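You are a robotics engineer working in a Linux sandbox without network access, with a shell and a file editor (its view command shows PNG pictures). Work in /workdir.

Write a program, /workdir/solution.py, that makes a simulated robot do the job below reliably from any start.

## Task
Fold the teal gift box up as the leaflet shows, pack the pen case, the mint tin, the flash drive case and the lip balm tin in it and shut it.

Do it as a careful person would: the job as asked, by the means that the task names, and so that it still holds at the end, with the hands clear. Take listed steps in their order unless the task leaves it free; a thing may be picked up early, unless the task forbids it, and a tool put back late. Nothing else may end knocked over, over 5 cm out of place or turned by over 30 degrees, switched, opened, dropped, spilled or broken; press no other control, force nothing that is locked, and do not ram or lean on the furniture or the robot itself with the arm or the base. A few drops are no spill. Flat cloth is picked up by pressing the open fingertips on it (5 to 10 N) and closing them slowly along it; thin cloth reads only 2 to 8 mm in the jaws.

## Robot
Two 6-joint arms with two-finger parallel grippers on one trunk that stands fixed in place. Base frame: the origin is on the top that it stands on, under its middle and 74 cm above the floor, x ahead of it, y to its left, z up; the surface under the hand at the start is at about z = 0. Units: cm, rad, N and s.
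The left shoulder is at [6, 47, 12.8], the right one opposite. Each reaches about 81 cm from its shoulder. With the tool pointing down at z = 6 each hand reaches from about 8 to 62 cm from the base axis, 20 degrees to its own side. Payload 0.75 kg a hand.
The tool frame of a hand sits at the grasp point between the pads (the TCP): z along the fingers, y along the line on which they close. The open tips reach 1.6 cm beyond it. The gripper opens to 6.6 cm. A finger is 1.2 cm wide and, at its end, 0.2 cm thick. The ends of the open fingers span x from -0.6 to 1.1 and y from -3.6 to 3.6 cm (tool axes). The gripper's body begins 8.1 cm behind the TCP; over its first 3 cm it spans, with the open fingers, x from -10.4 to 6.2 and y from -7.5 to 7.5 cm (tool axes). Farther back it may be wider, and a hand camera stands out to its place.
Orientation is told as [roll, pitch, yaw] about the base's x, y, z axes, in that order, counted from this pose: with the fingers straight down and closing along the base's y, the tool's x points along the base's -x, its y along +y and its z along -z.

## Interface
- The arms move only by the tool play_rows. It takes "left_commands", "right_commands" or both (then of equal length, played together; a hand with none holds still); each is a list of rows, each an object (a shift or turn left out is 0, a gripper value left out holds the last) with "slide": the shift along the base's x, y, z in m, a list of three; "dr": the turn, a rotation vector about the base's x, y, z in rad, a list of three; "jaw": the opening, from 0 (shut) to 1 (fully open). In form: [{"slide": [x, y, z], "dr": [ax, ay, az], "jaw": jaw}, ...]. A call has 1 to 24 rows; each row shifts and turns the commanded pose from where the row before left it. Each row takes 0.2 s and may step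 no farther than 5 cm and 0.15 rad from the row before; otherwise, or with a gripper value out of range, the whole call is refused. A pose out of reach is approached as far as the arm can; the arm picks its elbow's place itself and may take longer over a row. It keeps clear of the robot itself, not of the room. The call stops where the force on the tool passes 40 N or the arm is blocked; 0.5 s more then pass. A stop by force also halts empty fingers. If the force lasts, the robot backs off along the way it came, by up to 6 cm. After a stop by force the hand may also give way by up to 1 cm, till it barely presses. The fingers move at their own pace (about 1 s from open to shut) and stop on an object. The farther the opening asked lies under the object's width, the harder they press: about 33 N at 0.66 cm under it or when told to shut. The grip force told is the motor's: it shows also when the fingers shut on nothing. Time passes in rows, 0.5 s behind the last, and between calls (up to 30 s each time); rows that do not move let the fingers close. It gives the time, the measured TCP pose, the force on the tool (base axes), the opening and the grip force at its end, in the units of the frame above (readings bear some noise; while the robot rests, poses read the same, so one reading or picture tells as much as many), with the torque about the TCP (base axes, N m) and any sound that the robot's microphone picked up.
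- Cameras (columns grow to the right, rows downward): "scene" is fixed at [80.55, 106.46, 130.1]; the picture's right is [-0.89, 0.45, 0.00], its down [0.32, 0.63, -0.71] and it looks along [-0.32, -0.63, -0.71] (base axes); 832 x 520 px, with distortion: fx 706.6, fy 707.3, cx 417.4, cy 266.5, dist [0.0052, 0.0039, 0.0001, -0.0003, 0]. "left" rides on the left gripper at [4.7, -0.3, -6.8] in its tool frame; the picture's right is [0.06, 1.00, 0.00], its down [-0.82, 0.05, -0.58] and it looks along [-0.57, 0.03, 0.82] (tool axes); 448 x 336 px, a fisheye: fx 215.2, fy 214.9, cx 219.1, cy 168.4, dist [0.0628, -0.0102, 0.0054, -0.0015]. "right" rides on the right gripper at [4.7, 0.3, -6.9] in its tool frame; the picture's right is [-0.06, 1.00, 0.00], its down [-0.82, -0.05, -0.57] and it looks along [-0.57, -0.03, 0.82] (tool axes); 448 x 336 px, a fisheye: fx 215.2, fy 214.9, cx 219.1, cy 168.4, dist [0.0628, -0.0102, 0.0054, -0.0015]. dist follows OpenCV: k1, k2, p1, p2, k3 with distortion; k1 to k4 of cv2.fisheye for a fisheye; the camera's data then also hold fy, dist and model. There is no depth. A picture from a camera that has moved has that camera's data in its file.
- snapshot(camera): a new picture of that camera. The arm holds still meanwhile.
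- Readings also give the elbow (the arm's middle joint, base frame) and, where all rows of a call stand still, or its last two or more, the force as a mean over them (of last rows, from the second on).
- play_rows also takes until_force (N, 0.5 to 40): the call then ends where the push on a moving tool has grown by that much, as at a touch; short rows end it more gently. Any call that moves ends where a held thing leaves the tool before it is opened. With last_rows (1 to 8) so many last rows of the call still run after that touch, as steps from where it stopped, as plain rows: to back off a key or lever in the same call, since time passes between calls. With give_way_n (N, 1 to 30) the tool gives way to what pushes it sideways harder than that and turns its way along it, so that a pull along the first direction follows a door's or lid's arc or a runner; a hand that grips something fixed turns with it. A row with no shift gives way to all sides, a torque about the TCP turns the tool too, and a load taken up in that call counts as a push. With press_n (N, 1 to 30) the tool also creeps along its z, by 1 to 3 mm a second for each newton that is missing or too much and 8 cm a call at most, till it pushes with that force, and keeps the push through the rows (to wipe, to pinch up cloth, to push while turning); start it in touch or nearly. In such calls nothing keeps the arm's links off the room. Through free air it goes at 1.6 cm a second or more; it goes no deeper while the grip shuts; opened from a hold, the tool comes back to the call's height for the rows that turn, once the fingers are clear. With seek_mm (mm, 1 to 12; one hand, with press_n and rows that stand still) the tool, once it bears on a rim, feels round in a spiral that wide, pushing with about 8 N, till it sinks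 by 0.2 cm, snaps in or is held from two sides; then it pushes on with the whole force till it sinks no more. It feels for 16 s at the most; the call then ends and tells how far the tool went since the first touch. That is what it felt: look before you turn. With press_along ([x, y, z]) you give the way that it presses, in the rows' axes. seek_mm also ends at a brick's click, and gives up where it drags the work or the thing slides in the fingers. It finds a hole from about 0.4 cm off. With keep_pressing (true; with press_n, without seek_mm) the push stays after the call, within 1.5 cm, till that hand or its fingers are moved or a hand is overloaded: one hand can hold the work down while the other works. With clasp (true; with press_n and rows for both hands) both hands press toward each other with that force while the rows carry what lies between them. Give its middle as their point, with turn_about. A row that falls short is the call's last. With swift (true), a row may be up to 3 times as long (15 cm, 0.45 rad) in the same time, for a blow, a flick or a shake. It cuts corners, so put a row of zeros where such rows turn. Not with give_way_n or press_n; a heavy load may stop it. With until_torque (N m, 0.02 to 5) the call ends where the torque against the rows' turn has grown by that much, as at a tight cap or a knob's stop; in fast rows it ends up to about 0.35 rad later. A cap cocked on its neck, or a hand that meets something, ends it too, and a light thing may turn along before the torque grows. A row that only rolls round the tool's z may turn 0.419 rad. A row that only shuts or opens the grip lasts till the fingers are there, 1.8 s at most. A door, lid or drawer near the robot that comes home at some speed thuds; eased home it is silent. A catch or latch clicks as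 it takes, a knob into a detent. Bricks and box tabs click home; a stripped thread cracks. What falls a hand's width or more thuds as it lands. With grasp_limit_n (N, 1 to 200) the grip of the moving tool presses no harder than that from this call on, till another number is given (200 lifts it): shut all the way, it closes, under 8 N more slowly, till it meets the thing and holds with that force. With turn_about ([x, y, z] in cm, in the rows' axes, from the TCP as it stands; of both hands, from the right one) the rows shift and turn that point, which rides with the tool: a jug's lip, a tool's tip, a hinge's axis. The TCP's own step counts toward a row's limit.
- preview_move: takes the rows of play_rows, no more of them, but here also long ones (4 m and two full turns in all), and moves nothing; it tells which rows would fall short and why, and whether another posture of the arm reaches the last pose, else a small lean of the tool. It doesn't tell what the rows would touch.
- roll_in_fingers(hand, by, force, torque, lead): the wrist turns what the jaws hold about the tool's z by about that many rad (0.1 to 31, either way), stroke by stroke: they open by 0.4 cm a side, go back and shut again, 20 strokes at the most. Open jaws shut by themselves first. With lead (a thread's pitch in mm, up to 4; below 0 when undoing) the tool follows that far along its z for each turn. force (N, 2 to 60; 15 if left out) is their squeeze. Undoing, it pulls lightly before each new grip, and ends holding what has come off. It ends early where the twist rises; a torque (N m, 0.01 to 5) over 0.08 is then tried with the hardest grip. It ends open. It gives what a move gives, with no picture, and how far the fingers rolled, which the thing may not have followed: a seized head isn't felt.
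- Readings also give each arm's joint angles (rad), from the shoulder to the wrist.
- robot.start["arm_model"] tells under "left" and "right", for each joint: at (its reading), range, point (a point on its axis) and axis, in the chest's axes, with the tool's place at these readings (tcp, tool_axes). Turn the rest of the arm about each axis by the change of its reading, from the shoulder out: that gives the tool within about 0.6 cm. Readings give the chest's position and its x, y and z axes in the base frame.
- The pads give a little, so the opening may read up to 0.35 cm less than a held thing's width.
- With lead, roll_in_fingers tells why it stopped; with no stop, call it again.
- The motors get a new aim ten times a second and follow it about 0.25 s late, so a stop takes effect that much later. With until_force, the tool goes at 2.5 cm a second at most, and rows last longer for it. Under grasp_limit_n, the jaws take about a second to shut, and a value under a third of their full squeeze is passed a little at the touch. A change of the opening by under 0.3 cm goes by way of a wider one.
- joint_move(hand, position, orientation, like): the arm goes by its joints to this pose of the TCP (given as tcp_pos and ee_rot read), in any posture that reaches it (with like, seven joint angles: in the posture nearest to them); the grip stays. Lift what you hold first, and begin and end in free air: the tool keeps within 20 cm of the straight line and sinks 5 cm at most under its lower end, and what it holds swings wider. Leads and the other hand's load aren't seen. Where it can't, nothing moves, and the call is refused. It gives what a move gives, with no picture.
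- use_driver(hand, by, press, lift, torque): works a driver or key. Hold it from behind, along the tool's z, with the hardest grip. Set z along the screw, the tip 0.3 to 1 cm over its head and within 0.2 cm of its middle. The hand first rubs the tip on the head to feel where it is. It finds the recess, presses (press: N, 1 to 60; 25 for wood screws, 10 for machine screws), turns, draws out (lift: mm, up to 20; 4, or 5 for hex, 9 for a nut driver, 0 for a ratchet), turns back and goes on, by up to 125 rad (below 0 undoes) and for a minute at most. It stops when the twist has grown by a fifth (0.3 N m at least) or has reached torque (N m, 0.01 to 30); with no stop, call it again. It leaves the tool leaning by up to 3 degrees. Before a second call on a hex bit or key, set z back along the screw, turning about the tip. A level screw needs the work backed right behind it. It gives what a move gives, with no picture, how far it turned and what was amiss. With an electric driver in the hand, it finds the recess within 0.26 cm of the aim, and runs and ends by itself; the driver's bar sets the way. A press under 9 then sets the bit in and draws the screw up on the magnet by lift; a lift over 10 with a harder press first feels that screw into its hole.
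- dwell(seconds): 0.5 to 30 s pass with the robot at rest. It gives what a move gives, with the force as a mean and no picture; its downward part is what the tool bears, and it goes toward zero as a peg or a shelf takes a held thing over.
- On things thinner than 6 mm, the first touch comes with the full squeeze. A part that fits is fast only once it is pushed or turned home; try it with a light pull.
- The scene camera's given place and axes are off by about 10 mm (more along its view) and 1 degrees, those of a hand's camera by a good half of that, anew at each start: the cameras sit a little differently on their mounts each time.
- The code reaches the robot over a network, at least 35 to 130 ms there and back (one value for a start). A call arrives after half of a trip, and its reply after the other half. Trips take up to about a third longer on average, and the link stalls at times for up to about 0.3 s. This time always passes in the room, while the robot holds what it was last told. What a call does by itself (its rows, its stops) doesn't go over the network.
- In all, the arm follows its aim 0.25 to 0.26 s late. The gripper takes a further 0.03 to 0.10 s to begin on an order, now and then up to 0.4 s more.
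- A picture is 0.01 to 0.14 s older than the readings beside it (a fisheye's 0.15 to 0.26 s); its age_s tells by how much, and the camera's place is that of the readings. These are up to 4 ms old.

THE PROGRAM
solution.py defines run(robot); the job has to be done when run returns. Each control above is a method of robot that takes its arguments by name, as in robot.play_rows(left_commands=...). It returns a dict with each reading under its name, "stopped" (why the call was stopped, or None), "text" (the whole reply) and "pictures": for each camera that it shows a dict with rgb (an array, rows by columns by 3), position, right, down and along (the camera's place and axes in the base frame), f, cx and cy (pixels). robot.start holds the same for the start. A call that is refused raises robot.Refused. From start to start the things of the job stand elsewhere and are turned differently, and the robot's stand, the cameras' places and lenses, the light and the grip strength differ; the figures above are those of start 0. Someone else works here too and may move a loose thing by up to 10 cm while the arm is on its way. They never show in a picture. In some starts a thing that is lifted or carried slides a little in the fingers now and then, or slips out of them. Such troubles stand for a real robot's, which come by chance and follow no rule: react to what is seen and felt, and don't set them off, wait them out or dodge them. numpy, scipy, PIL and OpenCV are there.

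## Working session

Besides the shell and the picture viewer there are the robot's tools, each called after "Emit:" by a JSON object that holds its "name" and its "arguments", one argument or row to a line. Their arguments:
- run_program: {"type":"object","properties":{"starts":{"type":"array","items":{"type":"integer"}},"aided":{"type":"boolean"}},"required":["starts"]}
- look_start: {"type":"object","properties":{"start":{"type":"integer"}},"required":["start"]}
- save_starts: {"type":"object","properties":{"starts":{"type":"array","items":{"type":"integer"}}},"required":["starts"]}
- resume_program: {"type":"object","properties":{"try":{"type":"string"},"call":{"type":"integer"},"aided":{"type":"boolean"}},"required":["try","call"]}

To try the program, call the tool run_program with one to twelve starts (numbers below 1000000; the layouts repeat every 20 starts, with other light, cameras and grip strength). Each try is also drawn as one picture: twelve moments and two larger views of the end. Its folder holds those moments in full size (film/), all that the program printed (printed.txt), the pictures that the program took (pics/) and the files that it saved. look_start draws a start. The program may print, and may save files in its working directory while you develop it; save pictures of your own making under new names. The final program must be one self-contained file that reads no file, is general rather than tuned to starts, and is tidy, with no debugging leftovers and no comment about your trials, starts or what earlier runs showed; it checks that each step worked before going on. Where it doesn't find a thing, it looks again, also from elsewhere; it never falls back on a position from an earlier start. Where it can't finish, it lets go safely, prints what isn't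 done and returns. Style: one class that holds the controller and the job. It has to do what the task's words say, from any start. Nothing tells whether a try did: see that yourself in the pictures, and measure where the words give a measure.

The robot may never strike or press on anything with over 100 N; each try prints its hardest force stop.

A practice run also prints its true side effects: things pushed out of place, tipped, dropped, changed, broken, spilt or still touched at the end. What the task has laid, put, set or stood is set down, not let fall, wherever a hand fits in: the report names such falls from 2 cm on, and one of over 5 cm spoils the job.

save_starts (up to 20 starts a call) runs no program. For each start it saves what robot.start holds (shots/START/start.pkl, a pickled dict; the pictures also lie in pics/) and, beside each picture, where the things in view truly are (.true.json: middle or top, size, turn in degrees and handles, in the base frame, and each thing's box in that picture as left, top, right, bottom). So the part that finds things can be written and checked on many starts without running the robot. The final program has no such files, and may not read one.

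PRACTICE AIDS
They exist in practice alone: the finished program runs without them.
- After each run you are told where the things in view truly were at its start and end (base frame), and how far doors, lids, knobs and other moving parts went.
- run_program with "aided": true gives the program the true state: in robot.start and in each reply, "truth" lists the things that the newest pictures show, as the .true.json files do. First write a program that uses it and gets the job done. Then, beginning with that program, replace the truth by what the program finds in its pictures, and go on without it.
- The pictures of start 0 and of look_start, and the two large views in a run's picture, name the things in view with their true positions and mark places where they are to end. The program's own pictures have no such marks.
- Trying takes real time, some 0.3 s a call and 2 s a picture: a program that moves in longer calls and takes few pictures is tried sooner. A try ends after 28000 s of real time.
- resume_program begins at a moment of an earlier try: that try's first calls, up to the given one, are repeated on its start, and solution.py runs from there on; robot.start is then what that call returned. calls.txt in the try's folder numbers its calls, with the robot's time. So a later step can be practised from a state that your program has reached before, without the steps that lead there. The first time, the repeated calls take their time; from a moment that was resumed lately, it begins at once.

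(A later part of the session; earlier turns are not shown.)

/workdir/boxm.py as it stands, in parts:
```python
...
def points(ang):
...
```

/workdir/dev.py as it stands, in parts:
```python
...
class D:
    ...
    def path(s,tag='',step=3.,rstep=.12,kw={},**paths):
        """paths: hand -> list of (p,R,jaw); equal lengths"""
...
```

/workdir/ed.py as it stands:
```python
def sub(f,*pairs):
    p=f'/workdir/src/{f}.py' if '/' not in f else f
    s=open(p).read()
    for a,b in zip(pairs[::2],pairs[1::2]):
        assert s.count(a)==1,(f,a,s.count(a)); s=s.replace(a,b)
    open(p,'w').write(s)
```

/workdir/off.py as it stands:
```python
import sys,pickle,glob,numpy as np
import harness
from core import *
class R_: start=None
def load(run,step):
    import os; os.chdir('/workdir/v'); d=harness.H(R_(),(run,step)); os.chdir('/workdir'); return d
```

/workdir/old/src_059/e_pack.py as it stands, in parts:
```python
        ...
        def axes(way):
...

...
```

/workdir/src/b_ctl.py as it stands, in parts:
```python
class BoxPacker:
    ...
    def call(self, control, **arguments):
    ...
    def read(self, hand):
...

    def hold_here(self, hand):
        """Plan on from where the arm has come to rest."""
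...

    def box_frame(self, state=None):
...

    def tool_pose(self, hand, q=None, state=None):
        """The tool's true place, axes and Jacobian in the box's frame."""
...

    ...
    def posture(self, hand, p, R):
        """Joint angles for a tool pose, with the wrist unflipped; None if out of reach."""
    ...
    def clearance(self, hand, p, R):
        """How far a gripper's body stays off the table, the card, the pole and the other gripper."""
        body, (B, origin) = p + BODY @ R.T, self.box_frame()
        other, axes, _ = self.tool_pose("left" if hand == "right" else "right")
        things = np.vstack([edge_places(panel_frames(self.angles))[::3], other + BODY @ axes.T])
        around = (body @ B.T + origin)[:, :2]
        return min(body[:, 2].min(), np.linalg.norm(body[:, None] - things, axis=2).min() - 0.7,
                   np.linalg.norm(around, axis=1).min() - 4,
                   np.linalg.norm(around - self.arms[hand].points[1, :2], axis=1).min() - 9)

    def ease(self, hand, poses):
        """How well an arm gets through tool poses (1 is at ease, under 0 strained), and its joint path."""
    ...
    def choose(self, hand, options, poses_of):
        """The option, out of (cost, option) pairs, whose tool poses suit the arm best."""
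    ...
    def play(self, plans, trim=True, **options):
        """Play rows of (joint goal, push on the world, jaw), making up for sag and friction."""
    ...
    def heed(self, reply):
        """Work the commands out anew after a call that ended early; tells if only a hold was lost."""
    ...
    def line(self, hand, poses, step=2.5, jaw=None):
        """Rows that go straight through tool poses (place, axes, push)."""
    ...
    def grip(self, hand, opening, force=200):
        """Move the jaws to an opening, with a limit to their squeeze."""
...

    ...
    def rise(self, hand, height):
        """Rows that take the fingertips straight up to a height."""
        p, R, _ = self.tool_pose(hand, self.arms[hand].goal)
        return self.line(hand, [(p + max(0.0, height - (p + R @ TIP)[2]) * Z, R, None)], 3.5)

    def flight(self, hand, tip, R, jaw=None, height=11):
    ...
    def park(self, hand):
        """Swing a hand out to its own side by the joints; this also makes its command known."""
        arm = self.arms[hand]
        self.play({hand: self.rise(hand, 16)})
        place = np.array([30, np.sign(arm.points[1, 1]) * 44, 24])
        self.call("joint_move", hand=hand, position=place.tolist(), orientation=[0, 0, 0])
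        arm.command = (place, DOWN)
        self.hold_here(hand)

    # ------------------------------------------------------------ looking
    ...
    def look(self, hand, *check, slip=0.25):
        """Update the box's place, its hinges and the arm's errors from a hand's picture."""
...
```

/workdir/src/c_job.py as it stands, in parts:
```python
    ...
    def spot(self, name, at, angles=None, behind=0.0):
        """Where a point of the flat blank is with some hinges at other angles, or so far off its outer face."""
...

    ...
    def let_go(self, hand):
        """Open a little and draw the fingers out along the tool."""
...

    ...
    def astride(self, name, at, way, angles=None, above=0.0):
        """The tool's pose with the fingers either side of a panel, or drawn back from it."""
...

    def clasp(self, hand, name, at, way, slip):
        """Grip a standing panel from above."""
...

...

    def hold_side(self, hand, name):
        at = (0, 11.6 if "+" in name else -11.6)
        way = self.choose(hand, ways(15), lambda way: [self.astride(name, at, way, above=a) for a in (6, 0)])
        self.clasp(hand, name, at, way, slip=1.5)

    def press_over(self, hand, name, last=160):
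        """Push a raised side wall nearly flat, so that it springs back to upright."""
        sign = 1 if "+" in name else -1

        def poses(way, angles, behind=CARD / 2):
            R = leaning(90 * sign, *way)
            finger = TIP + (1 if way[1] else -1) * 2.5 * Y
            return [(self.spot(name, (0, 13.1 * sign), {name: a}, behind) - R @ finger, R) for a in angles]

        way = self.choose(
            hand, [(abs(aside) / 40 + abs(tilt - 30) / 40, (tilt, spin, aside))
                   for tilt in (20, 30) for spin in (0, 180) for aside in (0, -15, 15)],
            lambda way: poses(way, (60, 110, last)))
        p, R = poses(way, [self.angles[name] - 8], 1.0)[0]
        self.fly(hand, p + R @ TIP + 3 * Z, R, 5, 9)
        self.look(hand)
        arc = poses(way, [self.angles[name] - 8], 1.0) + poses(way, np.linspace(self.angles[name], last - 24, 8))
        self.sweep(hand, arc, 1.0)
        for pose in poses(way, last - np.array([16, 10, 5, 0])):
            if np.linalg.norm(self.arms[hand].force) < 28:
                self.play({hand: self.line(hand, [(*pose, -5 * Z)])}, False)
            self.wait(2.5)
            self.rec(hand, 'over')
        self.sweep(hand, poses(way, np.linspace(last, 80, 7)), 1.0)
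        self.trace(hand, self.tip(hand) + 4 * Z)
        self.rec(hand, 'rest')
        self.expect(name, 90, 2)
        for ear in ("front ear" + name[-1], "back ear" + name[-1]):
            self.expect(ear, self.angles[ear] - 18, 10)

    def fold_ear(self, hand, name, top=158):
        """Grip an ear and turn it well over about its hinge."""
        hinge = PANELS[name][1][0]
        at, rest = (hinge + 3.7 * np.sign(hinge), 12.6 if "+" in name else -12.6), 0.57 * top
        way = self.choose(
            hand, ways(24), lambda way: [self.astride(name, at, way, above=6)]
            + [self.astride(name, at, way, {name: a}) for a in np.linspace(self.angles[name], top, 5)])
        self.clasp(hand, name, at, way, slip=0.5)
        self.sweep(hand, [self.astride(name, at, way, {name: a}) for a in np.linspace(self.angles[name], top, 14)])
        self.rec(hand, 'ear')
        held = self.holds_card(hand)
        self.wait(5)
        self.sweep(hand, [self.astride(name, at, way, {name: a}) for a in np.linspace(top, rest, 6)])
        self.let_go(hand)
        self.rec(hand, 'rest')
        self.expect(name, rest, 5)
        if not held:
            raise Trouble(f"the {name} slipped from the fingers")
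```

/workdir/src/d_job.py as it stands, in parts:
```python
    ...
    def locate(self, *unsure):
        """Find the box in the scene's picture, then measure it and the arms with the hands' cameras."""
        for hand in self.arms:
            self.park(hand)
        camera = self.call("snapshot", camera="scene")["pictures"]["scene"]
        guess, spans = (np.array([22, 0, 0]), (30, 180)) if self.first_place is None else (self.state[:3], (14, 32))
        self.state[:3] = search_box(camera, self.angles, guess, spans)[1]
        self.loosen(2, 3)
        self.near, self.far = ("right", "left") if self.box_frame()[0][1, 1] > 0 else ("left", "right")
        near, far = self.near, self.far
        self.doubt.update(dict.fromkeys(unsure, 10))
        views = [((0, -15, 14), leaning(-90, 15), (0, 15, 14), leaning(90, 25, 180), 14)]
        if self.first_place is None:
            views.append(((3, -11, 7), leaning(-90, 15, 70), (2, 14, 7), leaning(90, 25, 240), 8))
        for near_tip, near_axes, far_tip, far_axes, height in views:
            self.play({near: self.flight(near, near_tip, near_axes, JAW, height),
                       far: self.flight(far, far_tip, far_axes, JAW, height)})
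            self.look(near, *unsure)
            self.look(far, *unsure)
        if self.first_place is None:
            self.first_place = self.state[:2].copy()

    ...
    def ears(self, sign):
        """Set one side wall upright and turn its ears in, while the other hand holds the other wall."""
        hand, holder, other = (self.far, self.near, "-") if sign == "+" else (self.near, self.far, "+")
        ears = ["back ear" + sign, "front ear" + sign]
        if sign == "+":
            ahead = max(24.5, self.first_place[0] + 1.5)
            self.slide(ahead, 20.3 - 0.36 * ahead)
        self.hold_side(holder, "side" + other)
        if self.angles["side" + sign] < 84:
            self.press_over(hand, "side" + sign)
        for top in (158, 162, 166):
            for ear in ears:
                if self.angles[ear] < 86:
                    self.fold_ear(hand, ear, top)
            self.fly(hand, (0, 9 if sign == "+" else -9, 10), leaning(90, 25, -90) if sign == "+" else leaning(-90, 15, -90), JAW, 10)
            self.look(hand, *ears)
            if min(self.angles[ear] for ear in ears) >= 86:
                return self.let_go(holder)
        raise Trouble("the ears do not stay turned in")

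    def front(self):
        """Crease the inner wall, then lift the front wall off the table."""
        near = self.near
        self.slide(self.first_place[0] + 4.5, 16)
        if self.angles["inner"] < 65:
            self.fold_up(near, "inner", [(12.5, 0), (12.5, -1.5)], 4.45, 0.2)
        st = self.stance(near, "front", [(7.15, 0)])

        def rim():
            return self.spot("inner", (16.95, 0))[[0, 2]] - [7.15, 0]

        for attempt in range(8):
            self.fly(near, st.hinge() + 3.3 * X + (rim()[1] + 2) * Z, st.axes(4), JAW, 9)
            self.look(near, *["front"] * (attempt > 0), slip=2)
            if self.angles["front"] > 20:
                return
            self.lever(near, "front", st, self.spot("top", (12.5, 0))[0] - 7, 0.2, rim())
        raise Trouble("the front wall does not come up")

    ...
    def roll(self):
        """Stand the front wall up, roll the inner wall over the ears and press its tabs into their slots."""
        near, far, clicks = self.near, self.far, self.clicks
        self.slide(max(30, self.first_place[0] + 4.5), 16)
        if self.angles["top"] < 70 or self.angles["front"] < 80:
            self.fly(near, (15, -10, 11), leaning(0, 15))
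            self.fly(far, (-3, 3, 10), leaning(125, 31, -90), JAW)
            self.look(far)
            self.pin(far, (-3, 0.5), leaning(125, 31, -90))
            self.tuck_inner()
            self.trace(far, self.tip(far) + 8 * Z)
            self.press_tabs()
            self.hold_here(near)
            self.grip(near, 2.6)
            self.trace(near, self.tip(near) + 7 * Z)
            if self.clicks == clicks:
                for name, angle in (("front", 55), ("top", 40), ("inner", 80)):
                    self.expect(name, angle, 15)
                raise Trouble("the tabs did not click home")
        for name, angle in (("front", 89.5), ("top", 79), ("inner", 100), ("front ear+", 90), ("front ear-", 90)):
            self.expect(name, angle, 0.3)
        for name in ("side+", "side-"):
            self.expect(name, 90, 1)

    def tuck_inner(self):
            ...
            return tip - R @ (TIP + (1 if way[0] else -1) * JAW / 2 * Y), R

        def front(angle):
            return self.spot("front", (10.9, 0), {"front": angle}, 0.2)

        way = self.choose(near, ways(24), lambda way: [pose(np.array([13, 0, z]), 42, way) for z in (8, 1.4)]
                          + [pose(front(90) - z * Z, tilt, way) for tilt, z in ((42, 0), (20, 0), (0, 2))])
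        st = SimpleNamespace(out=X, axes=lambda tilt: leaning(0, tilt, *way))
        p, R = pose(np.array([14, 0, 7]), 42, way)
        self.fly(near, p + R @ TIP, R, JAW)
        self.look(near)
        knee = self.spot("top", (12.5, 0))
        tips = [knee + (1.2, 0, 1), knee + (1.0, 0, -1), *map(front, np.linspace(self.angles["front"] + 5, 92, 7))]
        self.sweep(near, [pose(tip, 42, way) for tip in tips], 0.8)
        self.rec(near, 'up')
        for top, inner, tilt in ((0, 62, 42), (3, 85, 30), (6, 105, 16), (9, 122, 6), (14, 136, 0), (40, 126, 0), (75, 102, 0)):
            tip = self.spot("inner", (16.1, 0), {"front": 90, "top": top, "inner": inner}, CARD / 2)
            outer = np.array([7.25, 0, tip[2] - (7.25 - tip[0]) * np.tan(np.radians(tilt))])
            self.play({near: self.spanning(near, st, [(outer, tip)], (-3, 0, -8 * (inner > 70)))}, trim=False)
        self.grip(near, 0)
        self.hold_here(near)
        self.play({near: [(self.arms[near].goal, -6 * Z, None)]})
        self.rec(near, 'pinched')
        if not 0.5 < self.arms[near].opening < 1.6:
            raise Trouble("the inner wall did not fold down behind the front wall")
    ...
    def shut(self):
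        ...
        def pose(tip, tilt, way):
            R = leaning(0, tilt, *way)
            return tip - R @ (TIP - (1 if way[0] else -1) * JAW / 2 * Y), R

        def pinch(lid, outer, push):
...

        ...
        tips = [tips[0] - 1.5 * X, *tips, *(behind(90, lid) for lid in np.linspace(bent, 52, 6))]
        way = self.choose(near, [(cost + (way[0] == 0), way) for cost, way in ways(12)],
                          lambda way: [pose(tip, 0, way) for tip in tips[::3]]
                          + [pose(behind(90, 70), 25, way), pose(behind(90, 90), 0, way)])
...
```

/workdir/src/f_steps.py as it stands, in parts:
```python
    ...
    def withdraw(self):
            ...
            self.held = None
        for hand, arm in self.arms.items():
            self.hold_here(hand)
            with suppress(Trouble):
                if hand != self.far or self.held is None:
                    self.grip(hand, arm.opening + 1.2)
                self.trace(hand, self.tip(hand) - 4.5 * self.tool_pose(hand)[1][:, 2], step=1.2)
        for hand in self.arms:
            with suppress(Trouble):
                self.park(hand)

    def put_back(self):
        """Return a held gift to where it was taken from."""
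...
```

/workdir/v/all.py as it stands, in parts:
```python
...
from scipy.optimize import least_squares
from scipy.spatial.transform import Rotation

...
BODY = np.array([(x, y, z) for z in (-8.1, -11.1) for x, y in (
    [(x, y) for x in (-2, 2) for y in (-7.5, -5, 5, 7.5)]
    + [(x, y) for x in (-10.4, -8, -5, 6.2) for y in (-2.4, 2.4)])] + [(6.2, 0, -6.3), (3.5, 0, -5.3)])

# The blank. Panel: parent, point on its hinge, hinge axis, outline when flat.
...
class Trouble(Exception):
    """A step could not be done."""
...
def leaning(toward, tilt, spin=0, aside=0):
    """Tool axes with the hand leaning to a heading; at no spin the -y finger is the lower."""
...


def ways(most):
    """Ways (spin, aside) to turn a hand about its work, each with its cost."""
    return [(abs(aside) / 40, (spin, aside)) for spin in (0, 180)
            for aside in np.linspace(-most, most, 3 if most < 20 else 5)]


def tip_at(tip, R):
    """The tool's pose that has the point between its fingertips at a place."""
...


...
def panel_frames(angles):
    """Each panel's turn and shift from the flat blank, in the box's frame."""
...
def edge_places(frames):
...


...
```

Emit:
{"name": "run_program", "arguments": {
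  "starts": [2,10],
  "aided": true
}}

```text
start 2: the program ran to its end; ended at 761 s after 418 calls; force stops 0; side effects: none; picture: runs/063_start2/film.png
truly, at the start (base frame, cm): teal gift box middle [20.0, -17.0, 0.2], turned 90.0 degrees; pen case middle [20.3, 19.2, 1.4], turned -103.0 degrees; teal gift box inside top [19.8, -17.0, 0.3], turned 90.0 degrees; mint tin middle [13.9, 25.0, 1.3], turned -103.0 degrees; flash drive case middle [12.0, 16.6, 1.4], turned -103.0 degrees; lip balm tin middle [5.5, 22.5, 1.4], turned -103.0 degrees; teal gift box right front ear middle [29.7, -5.0, 0.2], turned to -0.0 degrees (shut 90.0, open 0.0); teal gift box inner wall middle [34.8, -17.0, 0.2], turned to 0.0 degrees (shut 90.0, open 0.0); teal gift box wall top middle [32.2, -17.0, 0.2], turned to -0.0 degrees (shut 90.0, open 0.0); teal gift box front wall middle [29.5, -17.0, 0.2], turned to -0.0 degrees (shut 90.0, open 0.0); teal gift box right side middle [20.0, -5.0, 0.2], turned to 0.0 degrees (shut 90.0, open 0.0); teal gift box left front ear middle [29.7, -29.0, 0.2], turned to -0.0 degrees (shut 90.0, open 0.0); teal gift box right back ear middle [10.5, -5.0, 0.2], turned to 0.0 degrees (shut 90.0, open 0.0); teal gift box back wall middle [10.4, -17.0, 0.2], turned to -0.0 degrees (shut 90.0, open 0.0); teal gift box left side middle [20.0, -29.0, 0.2], turned to 0.0 degrees (shut 90.0, open 0.0); gift tray middle [12.5, 20.9, 0.6], turned -103.0 degrees
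truly, at the end (base frame, cm): teal gift box middle [30.3, -38.5, 0.2], turned 5.0 degrees; pen case middle [20.3, 19.2, 1.4], turned -103.0 degrees; teal gift box inside top [30.3, -38.4, 0.3], turned 5.0 degrees; mint tin middle [13.9, 25.0, 1.3], turned -103.0 degrees; flash drive case middle [12.0, 16.6, 1.4], turned -103.0 degrees; lip balm tin middle [5.5, 22.5, 1.4], turned -103.0 degrees; teal gift box inner wall middle [31.0, -47.2, 5.3], turned to 79.4 degrees (shut 90.0, open 0.0); teal gift box wall top middle [31.2, -49.1, 3.8], turned to 26.1 degrees (shut 90.0, open 0.0); teal gift box front wall middle [31.0, -47.3, 1.8], turned to 44.8 degrees (shut 90.0, open 0.0); teal gift box left front ear middle [24.2, -45.9, 2.5], turned to 88.9 degrees (shut 90.0, open 0.0); teal gift box right front ear middle [37.6, -44.9, 2.5], turned to 87.3 degrees (shut 90.0, open 0.0); teal gift box left side middle [20.7, -39.3, 2.5], turned to 90.8 degrees (shut 90.0, open 0.0); teal gift box right side middle [39.9, -37.7, 2.5], turned to 90.4 degrees (shut 90.0, open 0.0); teal gift box left back ear middle [22.7, -32.3, 2.5], turned to 89.9 degrees (shut 90.0, open 0.0); teal gift box right back ear middle [36.6, -31.0, 2.5], turned to 87.1 degrees (shut 90.0, open 0.0); teal gift box back wall middle [29.5, -29.0, 0.2], turned to -0.4 degrees (shut 90.0, open 0.0)
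truly, parts that move: teal gift box right front ear turns from 90 (shut) to 0 (open) degrees: -0 at the start, -59.3 to 154.8 on the way, 87.3 at the end; teal gift box inner wall turns from 90 (shut) to 0 (open) degrees: 0 at the start, 0 to 138.7 on the way, 79.4 at the end; teal gift box wall top turns from 90 (shut) to 0 (open) degrees: -0 at the start, -0.7 to 59.3 on the way, 26.1 at the end; teal gift box front wall turns from 90 (shut) to 0 (open) degrees: -0 at the start, -0.3 to 90.7 on the way, 44.8 at the end; teal gift box right side turns from 90 (shut) to 0 (open) degrees: 0 at the start, 0 to 157.1 on the way, 90.4 at the end; teal gift box left front ear turns from 90 (shut) to 0 (open) degrees: -0 at the start, -72.8 to 157.9 on the way, 88.9 at the end; teal gift box right back ear turns from 90 (shut) to 0 (open) degrees: 0 at the start, -59.6 to 150.5 on the way, 87.1 at the end; teal gift box back wall turns from 90 (shut) to 0 (open) degrees: -0 at the start, -1.7 to 2.1 on the way, -0.4 at the end
Trying to roll the front wall in: the tabs did not click home.
Trying to roll the front wall in: the right hand's camera does not show the box as expected.
Trying to roll the front wall in: the left hand cannot reach its place.
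Trying to roll the front wall in: the left hand cannot reach its place.
Not done: roll the front wall in; fold the lid's near wing; fold the lid's far wing; fold the lid's flap; raise the back wall; pack the pen case; pack the mint tin; pack the flash drive case; pack the lip balm tin; shut the box.

start 10: the program ran to its end; ended at 406 s after 215 calls; force stops 1, the hardest at 40 N; side effects: none; picture: runs/063_start10/film.png
truly, at the start (base frame, cm): teal gift box middle [30.0, -17.0, 0.2], turned 90.0 degrees; pen case middle [26.4, 20.5, 1.4], turned 82.0 degrees; teal gift box inside top [29.8, -17.0, 0.3], turned 90.0 degrees; mint tin middle [33.2, 15.2, 1.3], turned 82.0 degrees; flash drive case middle [34.5, 23.7, 1.4], turned 82.0 degrees; lip balm tin middle [41.5, 18.3, 1.4], turned 82.0 degrees; teal gift box right side middle [30.0, -5.0, 0.2], turned to 0.0 degrees (shut 90.0, open 0.0); teal gift box right front ear middle [39.7, -5.0, 0.2], turned to -0.0 degrees (shut 90.0, open 0.0); teal gift box front wall middle [39.5, -17.0, 0.2], turned to -0.0 degrees (shut 90.0, open 0.0); teal gift box wall top middle [42.2, -17.0, 0.2], turned to -0.0 degrees (shut 90.0, open 0.0); gift tray middle [34.3, 19.3, 0.6], turned 82.0 degrees; teal gift box inner wall middle [44.8, -17.0, 0.2], turned to 0.0 degrees (shut 90.0, open 0.0); teal gift box right back ear middle [20.5, -5.0, 0.2], turned to 0.0 degrees (shut 90.0, open 0.0); teal gift box back wall middle [20.4, -17.0, 0.2], turned to -0.0 degrees (shut 90.0, open 0.0); teal gift box left side middle [30.0, -29.0, 0.2], turned to 0.0 degrees (shut 90.0, open 0.0); teal gift box left front ear middle [39.7, -29.0, 0.2], turned to -0.0 degrees (shut 90.0, open 0.0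)
truly, at the end (base frame, cm): teal gift box middle [34.7, -10.5, 0.2], turned 85.0 degrees; pen case middle [26.4, 20.5, 1.4], turned 82.0 degrees; teal gift box inside top [34.5, -10.4, 0.3], turned 85.0 degrees; mint tin middle [33.2, 15.2, 1.3], turned 82.0 degrees; flash drive case middle [34.5, 23.7, 1.4], turned 82.0 degrees; lip balm tin middle [41.5, 18.3, 1.4], turned 82.0 degrees; teal gift box left side middle [33.8, -20.3, 2.5], turned to 84.8 degrees (shut 90.0, open 0.0); teal gift box left front ear middle [42.8, -22.7, 2.3], turned to -34.0 degrees (shut 90.0, open 0.0); teal gift box left back ear middle [25.8, -17.3, 2.7], turned to 58.0 degrees (shut 90.0, open 0.0); gift tray middle [34.3, 19.3, 0.6], turned 82.0 degrees; teal gift box left lid wing middle [14.9, -19.7, 0.2], turned to 0.2 degrees (shut 90.0, open 0.0); teal gift box back wall middle [25.2, -9.6, 0.2], turned to -0.1 degrees (shut 90.0, open 0.0); teal gift box front wall middle [44.2, -11.3, 0.2], turned to 0.1 degrees (shut 90.0, open 0.0); teal gift box wall top middle [46.8, -11.6, 0.2], turned to 0.0 degrees (shut 90.0, open 0.0); teal gift box inner wall middle [49.5, -11.8, 0.2], turned to 0.0 degrees (shut 90.0, open 0.0); teal gift box lid middle [16.2, -8.8, 0.2], turned to 0.1 degrees (shut 90.0, open 0.0)
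truly, parts that move: teal gift box right side turns from 90 (shut) to 0 (open) degrees: 0 at the start, 0 to 153.2 on the way, 89.7 at the end; teal gift box right front ear turns from 90 (shut) to 0 (open) degrees: -0 at the start, -45.9 to 155.9 on the way, 90 at the end; teal gift box front wall turns from 90 (shut) to 0 (open) degrees: -0 at the start, -0 to 1 on the way, 0.1 at the end; teal gift box wall top turns from 90 (shut) to 0 (open) degrees: -0 at the start, -0 to 0.1 on the way, 0 at the end; teal gift box inner wall turns from 90 (shut) to 0 (open) degrees: 0 at the start, 0 to 0 on the way, 0 at the end; teal gift box right back ear turns from 90 (shut) to 0 (open) degrees: 0 at the start, -46.3 to 152.7 on the way, 89.4 at the end; teal gift box back wall turns from 90 (shut) to 0 (open) degrees: -0 at the start, -0.6 to 0.1 on the way, -0.1 at the end; teal gift box left side turns from 90 (shut) to 0 (open) degrees: 0 at the start, 0 to 159.9 on the way, 84.8 at the end
Trying to turn in the near ears: a move ended early (out of reach).
Trying to turn in the near ears: the left hand cannot reach its place.
Trying to turn in the near ears: the left hand cannot reach its place.
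Trying to turn in the near ears: the left hand cannot reach its place.
Not done: turn in the near ears; raise the front wall; roll the front wall in; fold the lid's near wing; fold the lid's far wing; fold the lid's flap; raise the back wall; pack the pen case; pack the mint tin; pack the flash drive case; pack the lip balm tin; shut the box.
```

```bash
cd /workdir; ./Q 2
```

```text
## runs/063_start10: find_blank@0/0 sides@15/17 ears_far@90/187 ears_near@158/315 end@214/405 
189   TXT ['right hand out of reach, approached as far as the arm can: row 6 (row 6: the arm would meet the other arm; short by 0.3 cm and 0.087 rad)']
189 TROUBLE a move ended early (out of reach)
194   TXT ['stopped in row 3 (left hand): the force on the tool passed its limit at 40 N (the readings are from after the stop) (hand on the other arm); the commanded pose is now the']
195   TXT ['right hand out of reach, approached as far as the arm can: row 1 (row 1: the arm would meet the other arm; short by 2.5 cm and 0.035 rad)']
195 TROUBLE the left hand cannot reach its place
198   TXT ['right hand out of reach, approached as far as the arm can: row 1 (row 1: the arm would meet the other arm; short by 1.9 cm and 0.017 rad)']
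199   TXT ['right hand out of reach, approached as far as the arm can: row 1 (row 1: the arm would meet the other arm; short by 2.6 cm and 0.017 rad)']
199 TROUBLE the left hand cannot reach its place
202   TXT ['right hand out of reach, approached as far as the arm can: row 1 (row 1: the arm would meet the other arm; short by 2.0 cm and 0.017 rad)']
203   TXT ['right hand out of reach, approached as far as the arm can: row 1 (row 1: the arm would meet the other arm; short by 2.6 cm and 0.017 rad)']
203 TROUBLE the left hand cannot reach its place
206   TXT ['right hand out of reach, approached as far as the arm can: row 1 (row 1: the arm would meet the other arm; short by 2.0 cm and 0.017 rad)']
207   TXT ['right hand out of reach, approached as far as the arm can: row 1 (row 1: the arm would meet the other arm; short by 2.5 cm and 0.017 rad)']
210   TXT ['right hand out of reach, approached as far as the arm can: row 1 (row 1: the arm would meet the other arm; short by 1.9 cm and 0.017 rad)']
## runs/063_start2: find_blank@0/0 sides@15/17 ears_far@113/227 ears_near@182/358 front@236/476 roll@295/593 end@417/760 
359 TROUBLE the tabs did not click home
373   TXT ['heard: thud']
375 look r BAD 37/264 d [-1.67  0.46  0.01] front=49~6(45) top=42~10(26) ['top', 'back', 'fe-', 'front', 's-', 'base', 'inner']
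375 look r BAD 93/235 d [ 0.87  5.08 -0.18] front=47~7(45) top=91~8(26) ['be+', 's+', 'lid', 'be-', 'back', 'w-', 's-', 'base']
375 TROUBLE the right hand's camera does not show the box as expected
388 TROUBLE the left hand cannot reach its place
401 TROUBLE the left hand cannot reach its place
418 final {'fe+': 87, 'inner': 79, 'top': 26, 'front': 45, 's+': 90, 'fe-': 89, 'be+': 87, 'back': 0, 's-': 91, 'be-': 90, 'w-': 0, 'w+': 0, 'lid': 0, 'flap': 1}
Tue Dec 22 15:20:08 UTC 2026
```

```bash
cd /workdir; awk '$1>=158 && $1<=195' runs/063_start10/log.txt | cut -c1-150; echo;  awk '$1>=295 && $1<=375' runs/063_start2/log.txt | cut -c1-150
```

```text
158 ===== ears_near 315.6
159 choose 0.84 (0, np.float64(0.0))
163 look l  149/202 d [-0.18  0.41  0.05]  ['w+']
165 clasp side+ [-0.  -0.1  0. ] [ 1. -0.  8.] 0.2 box[31.7, -10.6, 0.2, 92.0, 0]
166 choose 1.0 (30, 0, 0)
169 look r  148/172 d [ 0.08 -0.42  0.04]  ['s-']
170 press_over r e[ 0.1 -0.4 -0. ] F[ -6 -12   6] s-=137 fe-=-2 be-=-2
171 ears r e[ 0.2 -0.6  0.2] F[ -6 -15  15] s-=140 fe-=-6 be-=-6
172 wait s-=145 fe-=-18 be-=-19
172 over [ 0.2 -0.4  0. ] [ -5. -11.   9.] 5.07 
173 ears r e[ 0.2 -0.5  0.2] F[ -6 -14  15] s-=146 fe-=-21 be-=-21
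174 wait s-=149 fe-=-28 be-=-29
174 over [ 0.2 -0.5  0.1] [ -6. -12.  13.] 5.06 
175 ears r e[ 0.2 -0.6  0.3] F[ -6 -16  17] s-=150 fe-=-30 be-=-31
176 wait s-=153 fe-=-44 be-=-45 box[31.8, -10.4, 0.2, 92.0, 0]
176 over [ 0.2 -0.4  0.2] [ -4. -11.  14.] 5.06 
177 ears r e[ 0.2 -0.5  0.4] F[ -7 -16  18] s-=155 fe-=-50 be-=-50
178 wait s-=160 fe-=-70 be-=-70
178 over [ 0.2 -0.4  0.1] [ -5. -11.  11.] 5.04 
179 press_over  s-=94 fe-=-34 be-=-34
180 rest [ 0.   0.  -0.1] [-0. -0. -4.] 4.97 
181 choose 0.16 (180, np.float64(0.0))
185 look r  111/117 d [-0.08  0.43 -0.05] fe-=-18~10(-34) be-=-18~10(-34) 
187 clasp back ear- [ 0.1 -0.1 -0.1] [-1. -1.  3.] 0.22 s-=90 be-=-18
189   TXT ['right hand out of reach, approached as far as the arm can: row 6 (row 6: the arm would meet the other arm; short by 0.3 cm and 0.087 rad)'
189 TROUBLE a move ended early (out of reach)
191 withdraw l e[ 0.3  0.9 -1.7] F[ -4  17 -24] s+=90 s-=85 be-=97 box[33.9, -10.7, 1.0, 83.0, 3]
193 withdraw r e[ 0.1 -0.  -0.7] F[ 0  0 -4] be-=58 box[34.7, -10.5, 0.2, 85.0, 0]
194   TXT ['stopped in row 3 (left hand): the force on the tool passed its limit at 40 N (the readings are from after the stop) (hand on the other arm
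195   TXT ['right hand out of reach, approached as far as the arm can: row 1 (row 1: the arm would meet the other arm; short by 2.5 cm and 0.035 rad)'
195 TROUBLE the left hand cannot reach its place

295 look r  172/188 d [ 0.89  0.27 -0.07] front=27~2(26) 
295 ===== roll 593.6
301 look r  120/128 d [ 0.04 -0.1   0.14]  
307 touch right -0.04 [ 0.  -2.   9.2]
309 slide r e[-0.7  0.   0. ] F[-8 -2  6] front=25 box[28.1, -15.9, 0.2, 93.0, 0]
312 look r  125/131 d [ 1.3  -0.14 -0.03]  
317 roll l e[ 0.1 -0.1  0.4] F[ 2 -2  2] 
319 look l  251/266 d [-0.03 -0.37 -0.01]  
324 touch left 0.08 [-0.6 -0.9  6.4]
325 roll l e[ 0.   0.1 -0.1] F[  3 -12  18] 
326 choose -0.13 (0, np.float64(-12.0))
329 look r  206/220 d [ 0.05 -0.01 -0.03]  
330 tuck_inner r e[ 0.4 -0.2  0. ] F[12  5  0] front=85
330 up [ 0.4 -0.2  0. ] [12.  4. -0.] 6.58 
331 roll  fe+=91 front=90 fe-=92
332 roll  inner=91 top=3
333 roll  inner=108 top=5
334 roll r e[-0.2 -0.4 -0.1] F[ 6  4 -1] inner=125 top=6
335 roll  inner=139 top=10 fe-=90
336 roll r e[-0.3 -0.2  0.2] F[-4 -4 14] inner=133 top=29
337 roll r e[-0.3 -0.1  0.4] F[-4 -5 15] inner=128 top=43 s-=90
339 roll  fe+=90 inner=122 top=58
339 pinched [-0.  0. -0.] [3. 6. 8.] 0.82 
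340 roll l e[-0.2  0.2 -0.5] F[-1  2 -3] box[27.9, -15.8, 0.2, 93.0, 0]
341 choose -0.12 (90, 30, 0, np.float64(12.0))
342 press_tabs l e[-2.6 -1.4  0.2] F[-8 -9  7] inner=120 top=59 box[28.2, -15.9, 0.3, 91.0, 1]
344 look l  166/189 d [-0.01  0.36  0.08] front=89~2(90) ['w+']
346 press_tabs l e[-1.9 -1.4  1.9] F[-15  -7  11] inner=122 top=54 box[28.6, -16.2, 0.2, 90.0, 0]
347 press_tabs l e[-0.6  0.2 -0.3] F[-16   0  10] top=56
348 wait inner=121 top=57 box[28.4, -16.2, 0.2, 90.0, 0]
348 press 10 [-0.7  0.3 -0.7] [-10.  -4.   8.] 0.01 
349 press_tabs l e[-0.6  0.6 -1.1] F[-10  -3  17] 
350 wait 
350 press 20 [-0.7  0.6 -1.1] [-13.  -1.  16.] 0.01 
351 press_tabs l e[-0.6  0.7 -1.2] F[-9 -7 25] 
352 wait 
352 press 28 [-0.7  1.1 -2.1] [-8. -8. 22.] 0.01 
353 press_tabs l e[-0.7  1.1 -2.1] F[ -7 -13  27] 
354 wait 
354 press 33 [-0.7  1.1 -2.1] [ -7. -12.  27.] 0.01 
355 press_tabs l e[-0.7  1.1 -2.1] F[ -6 -13  30] 
356 wait be+=87
356 press 38 [-0.7  1.1 -2.1] [ -8. -10.  30.] 0.01 
357 press_tabs l e[-0.9 -0.  -4.7] F[ -4 -19 -10] box[28.3, -15.9, 0.2, 89.0, 0]
359 roll r e[ 0.2 -0.6 -0.9] F[  7   1 -11] inner=119 top=34 front=88 s+=91 back=-2 box[29.3, -16.2, 6.6, 85.0, 4]
359 TROUBLE the tabs did not click home
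361 withdraw l e[2.5 0.7 3.4] F[ 6 -9  0] inner=118 top=33 box[29.1, -15.9, 7.5, 88.0, 2]
363 withdraw  fe+=88 inner=99 top=23 front=60 fe-=89 back=2 box[29.8, -17.0, 8.2, 90.0, 19]
364 withdraw l e[0.6 0.4 1. ] F[-5  7 -3] 
366 withdraw  inner=100 front=52 box[30.0, -16.9, 11.2, 88.0, 25]
368 locate  inner=102 front=46 box[29.6, -39.2, 16.2, -1.0, 35]
373   TXT ['heard: thud']
373 attempt   inner=79 top=26 flap=1 box[30.3, -38.5, 0.2, 5.0, 0]
375 look r BAD 37/264 d [-1.67  0.46  0.01] front=49~6(45) top=42~10(26) ['top', 'back', 'fe-', 'front', 's-', 'base', 'inner']
375 look r BAD 93/235 d [ 0.87  5.08 -0.18] front=47~7(45) top=91~8(26) ['be+', 's+', 'lid', 'be-', 'back', 'w-', 's-', 'base']
375 TROUBLE the right hand's camera does not show the box as expected
```

View /workdir/runs/063_start10/film.png

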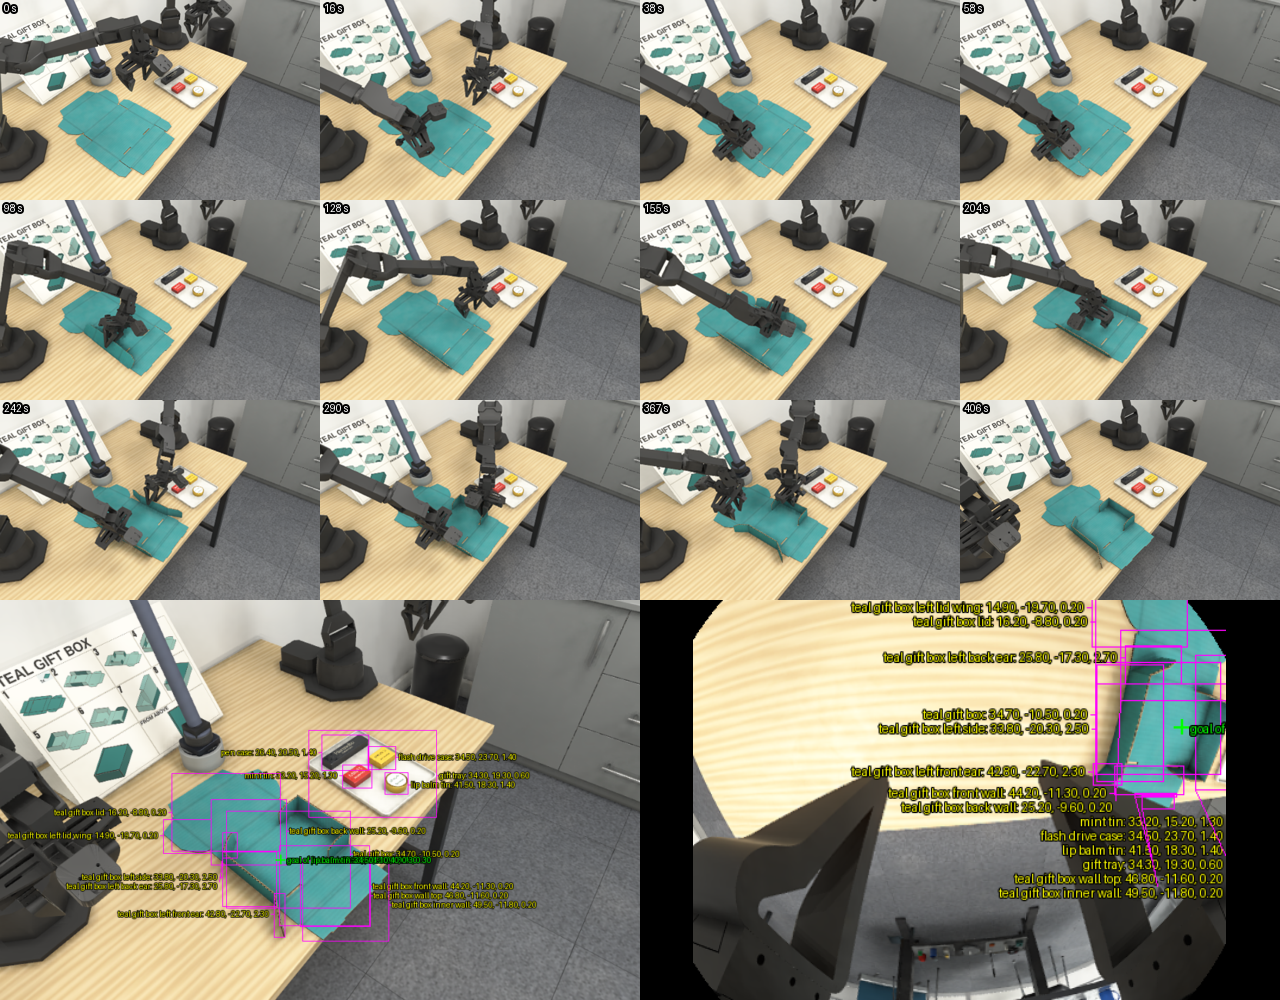

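```bash
cd /workdir; python3 - <<'E'
from ed import sub
sub('a_head','''    [(x, y) for x in (-2, 2) for y in (-7.5, -5, 5, 7.5)]
    + [(x, y) for x in (-10.4, -8, -5, 6.2) for y in (-2.4, 2.4)])] + [(6.2, 0, -6.3), (3.5, 0, -5.3)])
''','''    [(x, y) for x in (-2, 0, 2) for y in (-7.5, -5, 5, 7.5)]
    + [(x, y) for x in np.linspace(-10.4, 6.2, 8) for y in (-2.4, 0, 2.4)])] + [(6.2, 0, -6.3), (3.5, 0, -5.3)])
''',
'''def ways(most):
    """Ways (spin, aside) to turn a hand about its work, each with its cost."""
    return [(abs(aside) / 40, (spin, aside)) for spin in (0, 180)
''','''def ways(most, spins=(0, 180)):
    """Ways (spin, aside) to turn a hand about its work, each with its cost."""
    return [(abs(aside) / 40, (spin, aside)) for spin in spins
''')
sub('b_ctl','''        things = np.vstack([edge_places(panel_frames(self.angles))[::3], other + BODY @ axes.T])
        around = (body @ B.T + origin)[:, :2]
        return min(body[:, 2].min(), np.linalg.norm(body[:, None] - things, axis=2).min() - 0.7,
''','''        around = (body @ B.T + origin)[:, :2]
        return min(body[:, 2].min(), cdist(body, edge_places(panel_frames(self.angles))[::3]).min() - 0.7,
                   cdist(body, other + BODY @ axes.T).min() - 2,
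''',
'''        """Rows that take the fingertips straight up to a height."""
        p, R, _ = self.tool_pose(hand, self.arms[hand].goal)
        return self.line(hand, [(p + max(0.0, height - (p + R @ TIP)[2]) * Z, R, None)], 3.5)
''','''        """Rows that take the fingertips up to a height: straight, unless that is out of reach."""
        p, R, _ = self.tool_pose(hand, self.arms[hand].goal)
        up = max(0.0, height - (p + R @ TIP)[2])
        way = Z + (0.6 * self.homeward(hand) if self.posture(hand, p + up * Z, R) is None else 0)
        return self.line(hand, [(p + up * way, R, None)], 3.5)

    def homeward(self, hand):
        """The level way from a hand to its shoulder."""
        B, origin = self.box_frame()
        way = ((self.arms[hand].points[1] - origin) @ B - self.tip(hand)) * [1, 1, 0]
        return way / np.linalg.norm(way)
''',
'''        self.call("joint_move", hand=hand, position=place.tolist(), orientation=[0, 0, 0])
        arm.command = (place, DOWN)
        self.hold_here(hand)
''','''        reply = self.call("joint_move", hand=hand, position=place.tolist(), orientation=[0, 0, 0],
                          like=[0, -0.2, 0, 1.6, 0, 1.7, 0])
        arm.command = (place, DOWN)
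        self.hold_here(hand)
        self.heed(reply)
''')
sub('a_head','from scipy.spatial.transform','from scipy.spatial.distance import cdist\nfrom scipy.spatial.transform')
s=open('src/c_job.py').read()
a=s.index('    def hold_side'); b=s.index('    def press_over')
s=s[:a]+'''    def hold_side(self, hand, name, end):
        """Grip a side wall toward one end (-1 or 1), leaning on that way to leave room for the other hand."""
        at = (3 * end, 11.6 if "+" in name else -11.6)
        way = self.choose(hand, [(0.3 + end * self.astride(name, at, way)[1][0, 2], way) for _, way in ways(15)],
                          lambda way: [self.astride(name, at, way, above=a) for a in (7, 0)])
        self.clasp(hand, name, at, way, slip=1.5)

'''+s[b:]
s=s.replace("np.linspace(self.angles[name], top, 5)","np.linspace(self.angles[name], top, 10)")
open('src/c_job.py','w').write(s)
s=open('src/d_job.py').read()
a=s.index('        self.hold_side(holder'); b=s.index('    def front(self)')
s=s[:a]+'''        view = ((0, 11, 11), leaning(90, 25, -90)) if sign == "+" else ((0, -11, 11), leaning(-90, 15, -90))
        for top in (158, 162, 166):
            for ear, end in zip(ears, (1, -1)):
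                if self.angles[ear] < 86:
                    self.hold_side(holder, "side" + other, end)
                    if self.angles["side" + sign] < 84:
                        self.press_over(hand, "side" + sign)
                    self.fold_ear(hand, ear, top)
                    self.let_go(holder)
                    self.fly(hand, *view, JAW)
                    self.look(hand, ear, slip=1)
            if min(self.angles[ear] for ear in ears) >= 86:
                return
        raise Trouble("the ears do not stay turned in")

'''+s[b:]
open('src/d_job.py','w').write(s)
sub('d_job','''        near = self.near

        def pose(tip, tilt, way):
            R = leaning(0, tilt, *way)
            return tip - R @ (TIP + (1 if way[0] else -1) * JAW / 2 * Y), R

        def front(angle):
            return self.spot("front", (10.9, 0), {"front": angle}, 0.2)

        way = self.choose(near, ways(24), lambda way: [pose(np.array([13, 0, z]), 42, way) for z in (8, 1.4)]
''','''        near, v = self.near, -2.0

        def pose(tip, tilt, way):
            R = leaning(0, tilt, *way)
            return tip - R @ (TIP + JAW / 2 * Y), R

        def front(angle):
            return self.spot("front", (10.9, v), {"front": angle}, 0.2)

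        way = self.choose(near, ways(30, [180]), lambda way: [pose(np.array([13, v, z]), 42, way) for z in (8, 1.4)]
''','np.array([14, 0, 7])','np.array([14, v, 7])','knee = self.spot("top", (12.5, 0))','knee = self.spot("top", (12.5, v))',
'(16.1, 0)','(16.1, v)','[7.25, 0, tip','[7.25, v, tip',
'self.grip(near, 2.6)','self.grip(near, JAW)',
'''        way = self.choose(near, [(cost + (way[0] == 0), way) for cost, way in ways(12)],
                          lambda way:''','''        way = self.choose(near, ways(12, [180]), lambda way:''',
'return tip - R @ (TIP - (1 if way[0] else -1) * JAW / 2 * Y), R','return tip - R @ (TIP - JAW / 2 * Y), R')
s=open('src/f_steps.py').read()
a=s.index('        for hand, arm in self.arms.items():'); b=s.index('        for hand in self.arms:\n            with suppress(Trouble):\n                self.park')
s=s[:a]+'''        for hand, arm in self.arms.items():
            self.hold_here(hand)
            if hand != self.far or self.held is None:
                with suppress(Trouble):
                    self.grip(hand, arm.opening + 1.2 if self.angles["back"] > 30 and hand == self.far else JAW)
        for back, apart in ((5, 0), (3, 8)):
            with suppress(Trouble):
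                poses = {hand: self.tool_pose(hand, arm.goal) for hand, arm in self.arms.items()}
                self.play({hand: self.line(hand, [(p - back * R[:, 2] + apart * self.homeward(hand), R, None)], 1.5)
                           for hand, (p, R, _) in poses.items()})
'''+s[b:]
open('src/f_steps.py','w').write(s)
E
cat > v/chk.py <<'E'
import sys; sys.path.insert(0,'/workdir')
from off import *
d=load('063_start2','roll'); d.state[3:]=0; d.state[2]=0; v=-2
d.arms['left'].q=d.posture('left',*tip_at((-3,.5,.5),leaning(125,31,-90)))
def pose(tip,tilt,way):
    R=leaning(0,tilt,*way); return tip-R@(TIP+JAW/2*Y),R
fr=lambda a:d.spot('front',(10.9,v),{'front':a},.2)
for x,y in((29,-16),(30,-16),(34.5,-16),(30,-19),(33,-19),(30,-13)):
  for yaw in (-6,6):
    d.state[:3]=x,y,yaw
    d.arms['left'].q=d.posture('left',*tip_at((-3,.5,.5),leaning(125,31,-90)))
    if d.arms['left'].q is None: print(x,y,'no pin'); continue
    print(x,y,yaw,[round(float(d.ease('right',[pose(np.array([13,v,z]),42,w) for z in(8,1.4)]+[pose(fr(90)-z*Z,t,w) for t,z in((42,0),(20,0),(0,2))])[0]),1) for c,w in ways(30,[180])])
E
python3 v/chk.py
```

```text
29 -16 -6 [0.6, -0.1, -1.1, -9.0, -9.0]
29 -16 6 [0.6, -0.1, -9.0, -9.0, -9.0]
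30 -16 -6 [0.6, -0.1, -1.1, -9.0, -9.0]
30 -16 6 [0.6, -0.1, -9.0, -9.0, -9.0]
34.5 -16 -6 [0.6, -0.1, -9.0, -9.0, -9.0]
34.5 -16 6 [0.6, -9.0, -9.0, -9.0, -9.0]
30 -19 -6 [0.6, -0.1, -1.1, -9.0, -9.0]
30 -19 6 [0.6, -0.1, -9.0, -9.0, -9.0]
33 -19 -6 [0.6, -0.1, -9.0, -9.0, -9.0]
33 -19 6 [0.6, -0.1, -9.0, -9.0, -9.0]
30 -13 -6 [0.6, -0.1, -1.1, -9.0, -9.0]
30 -13 6 [0.6, -0.1, -9.0, -9.0, -9.0]
```

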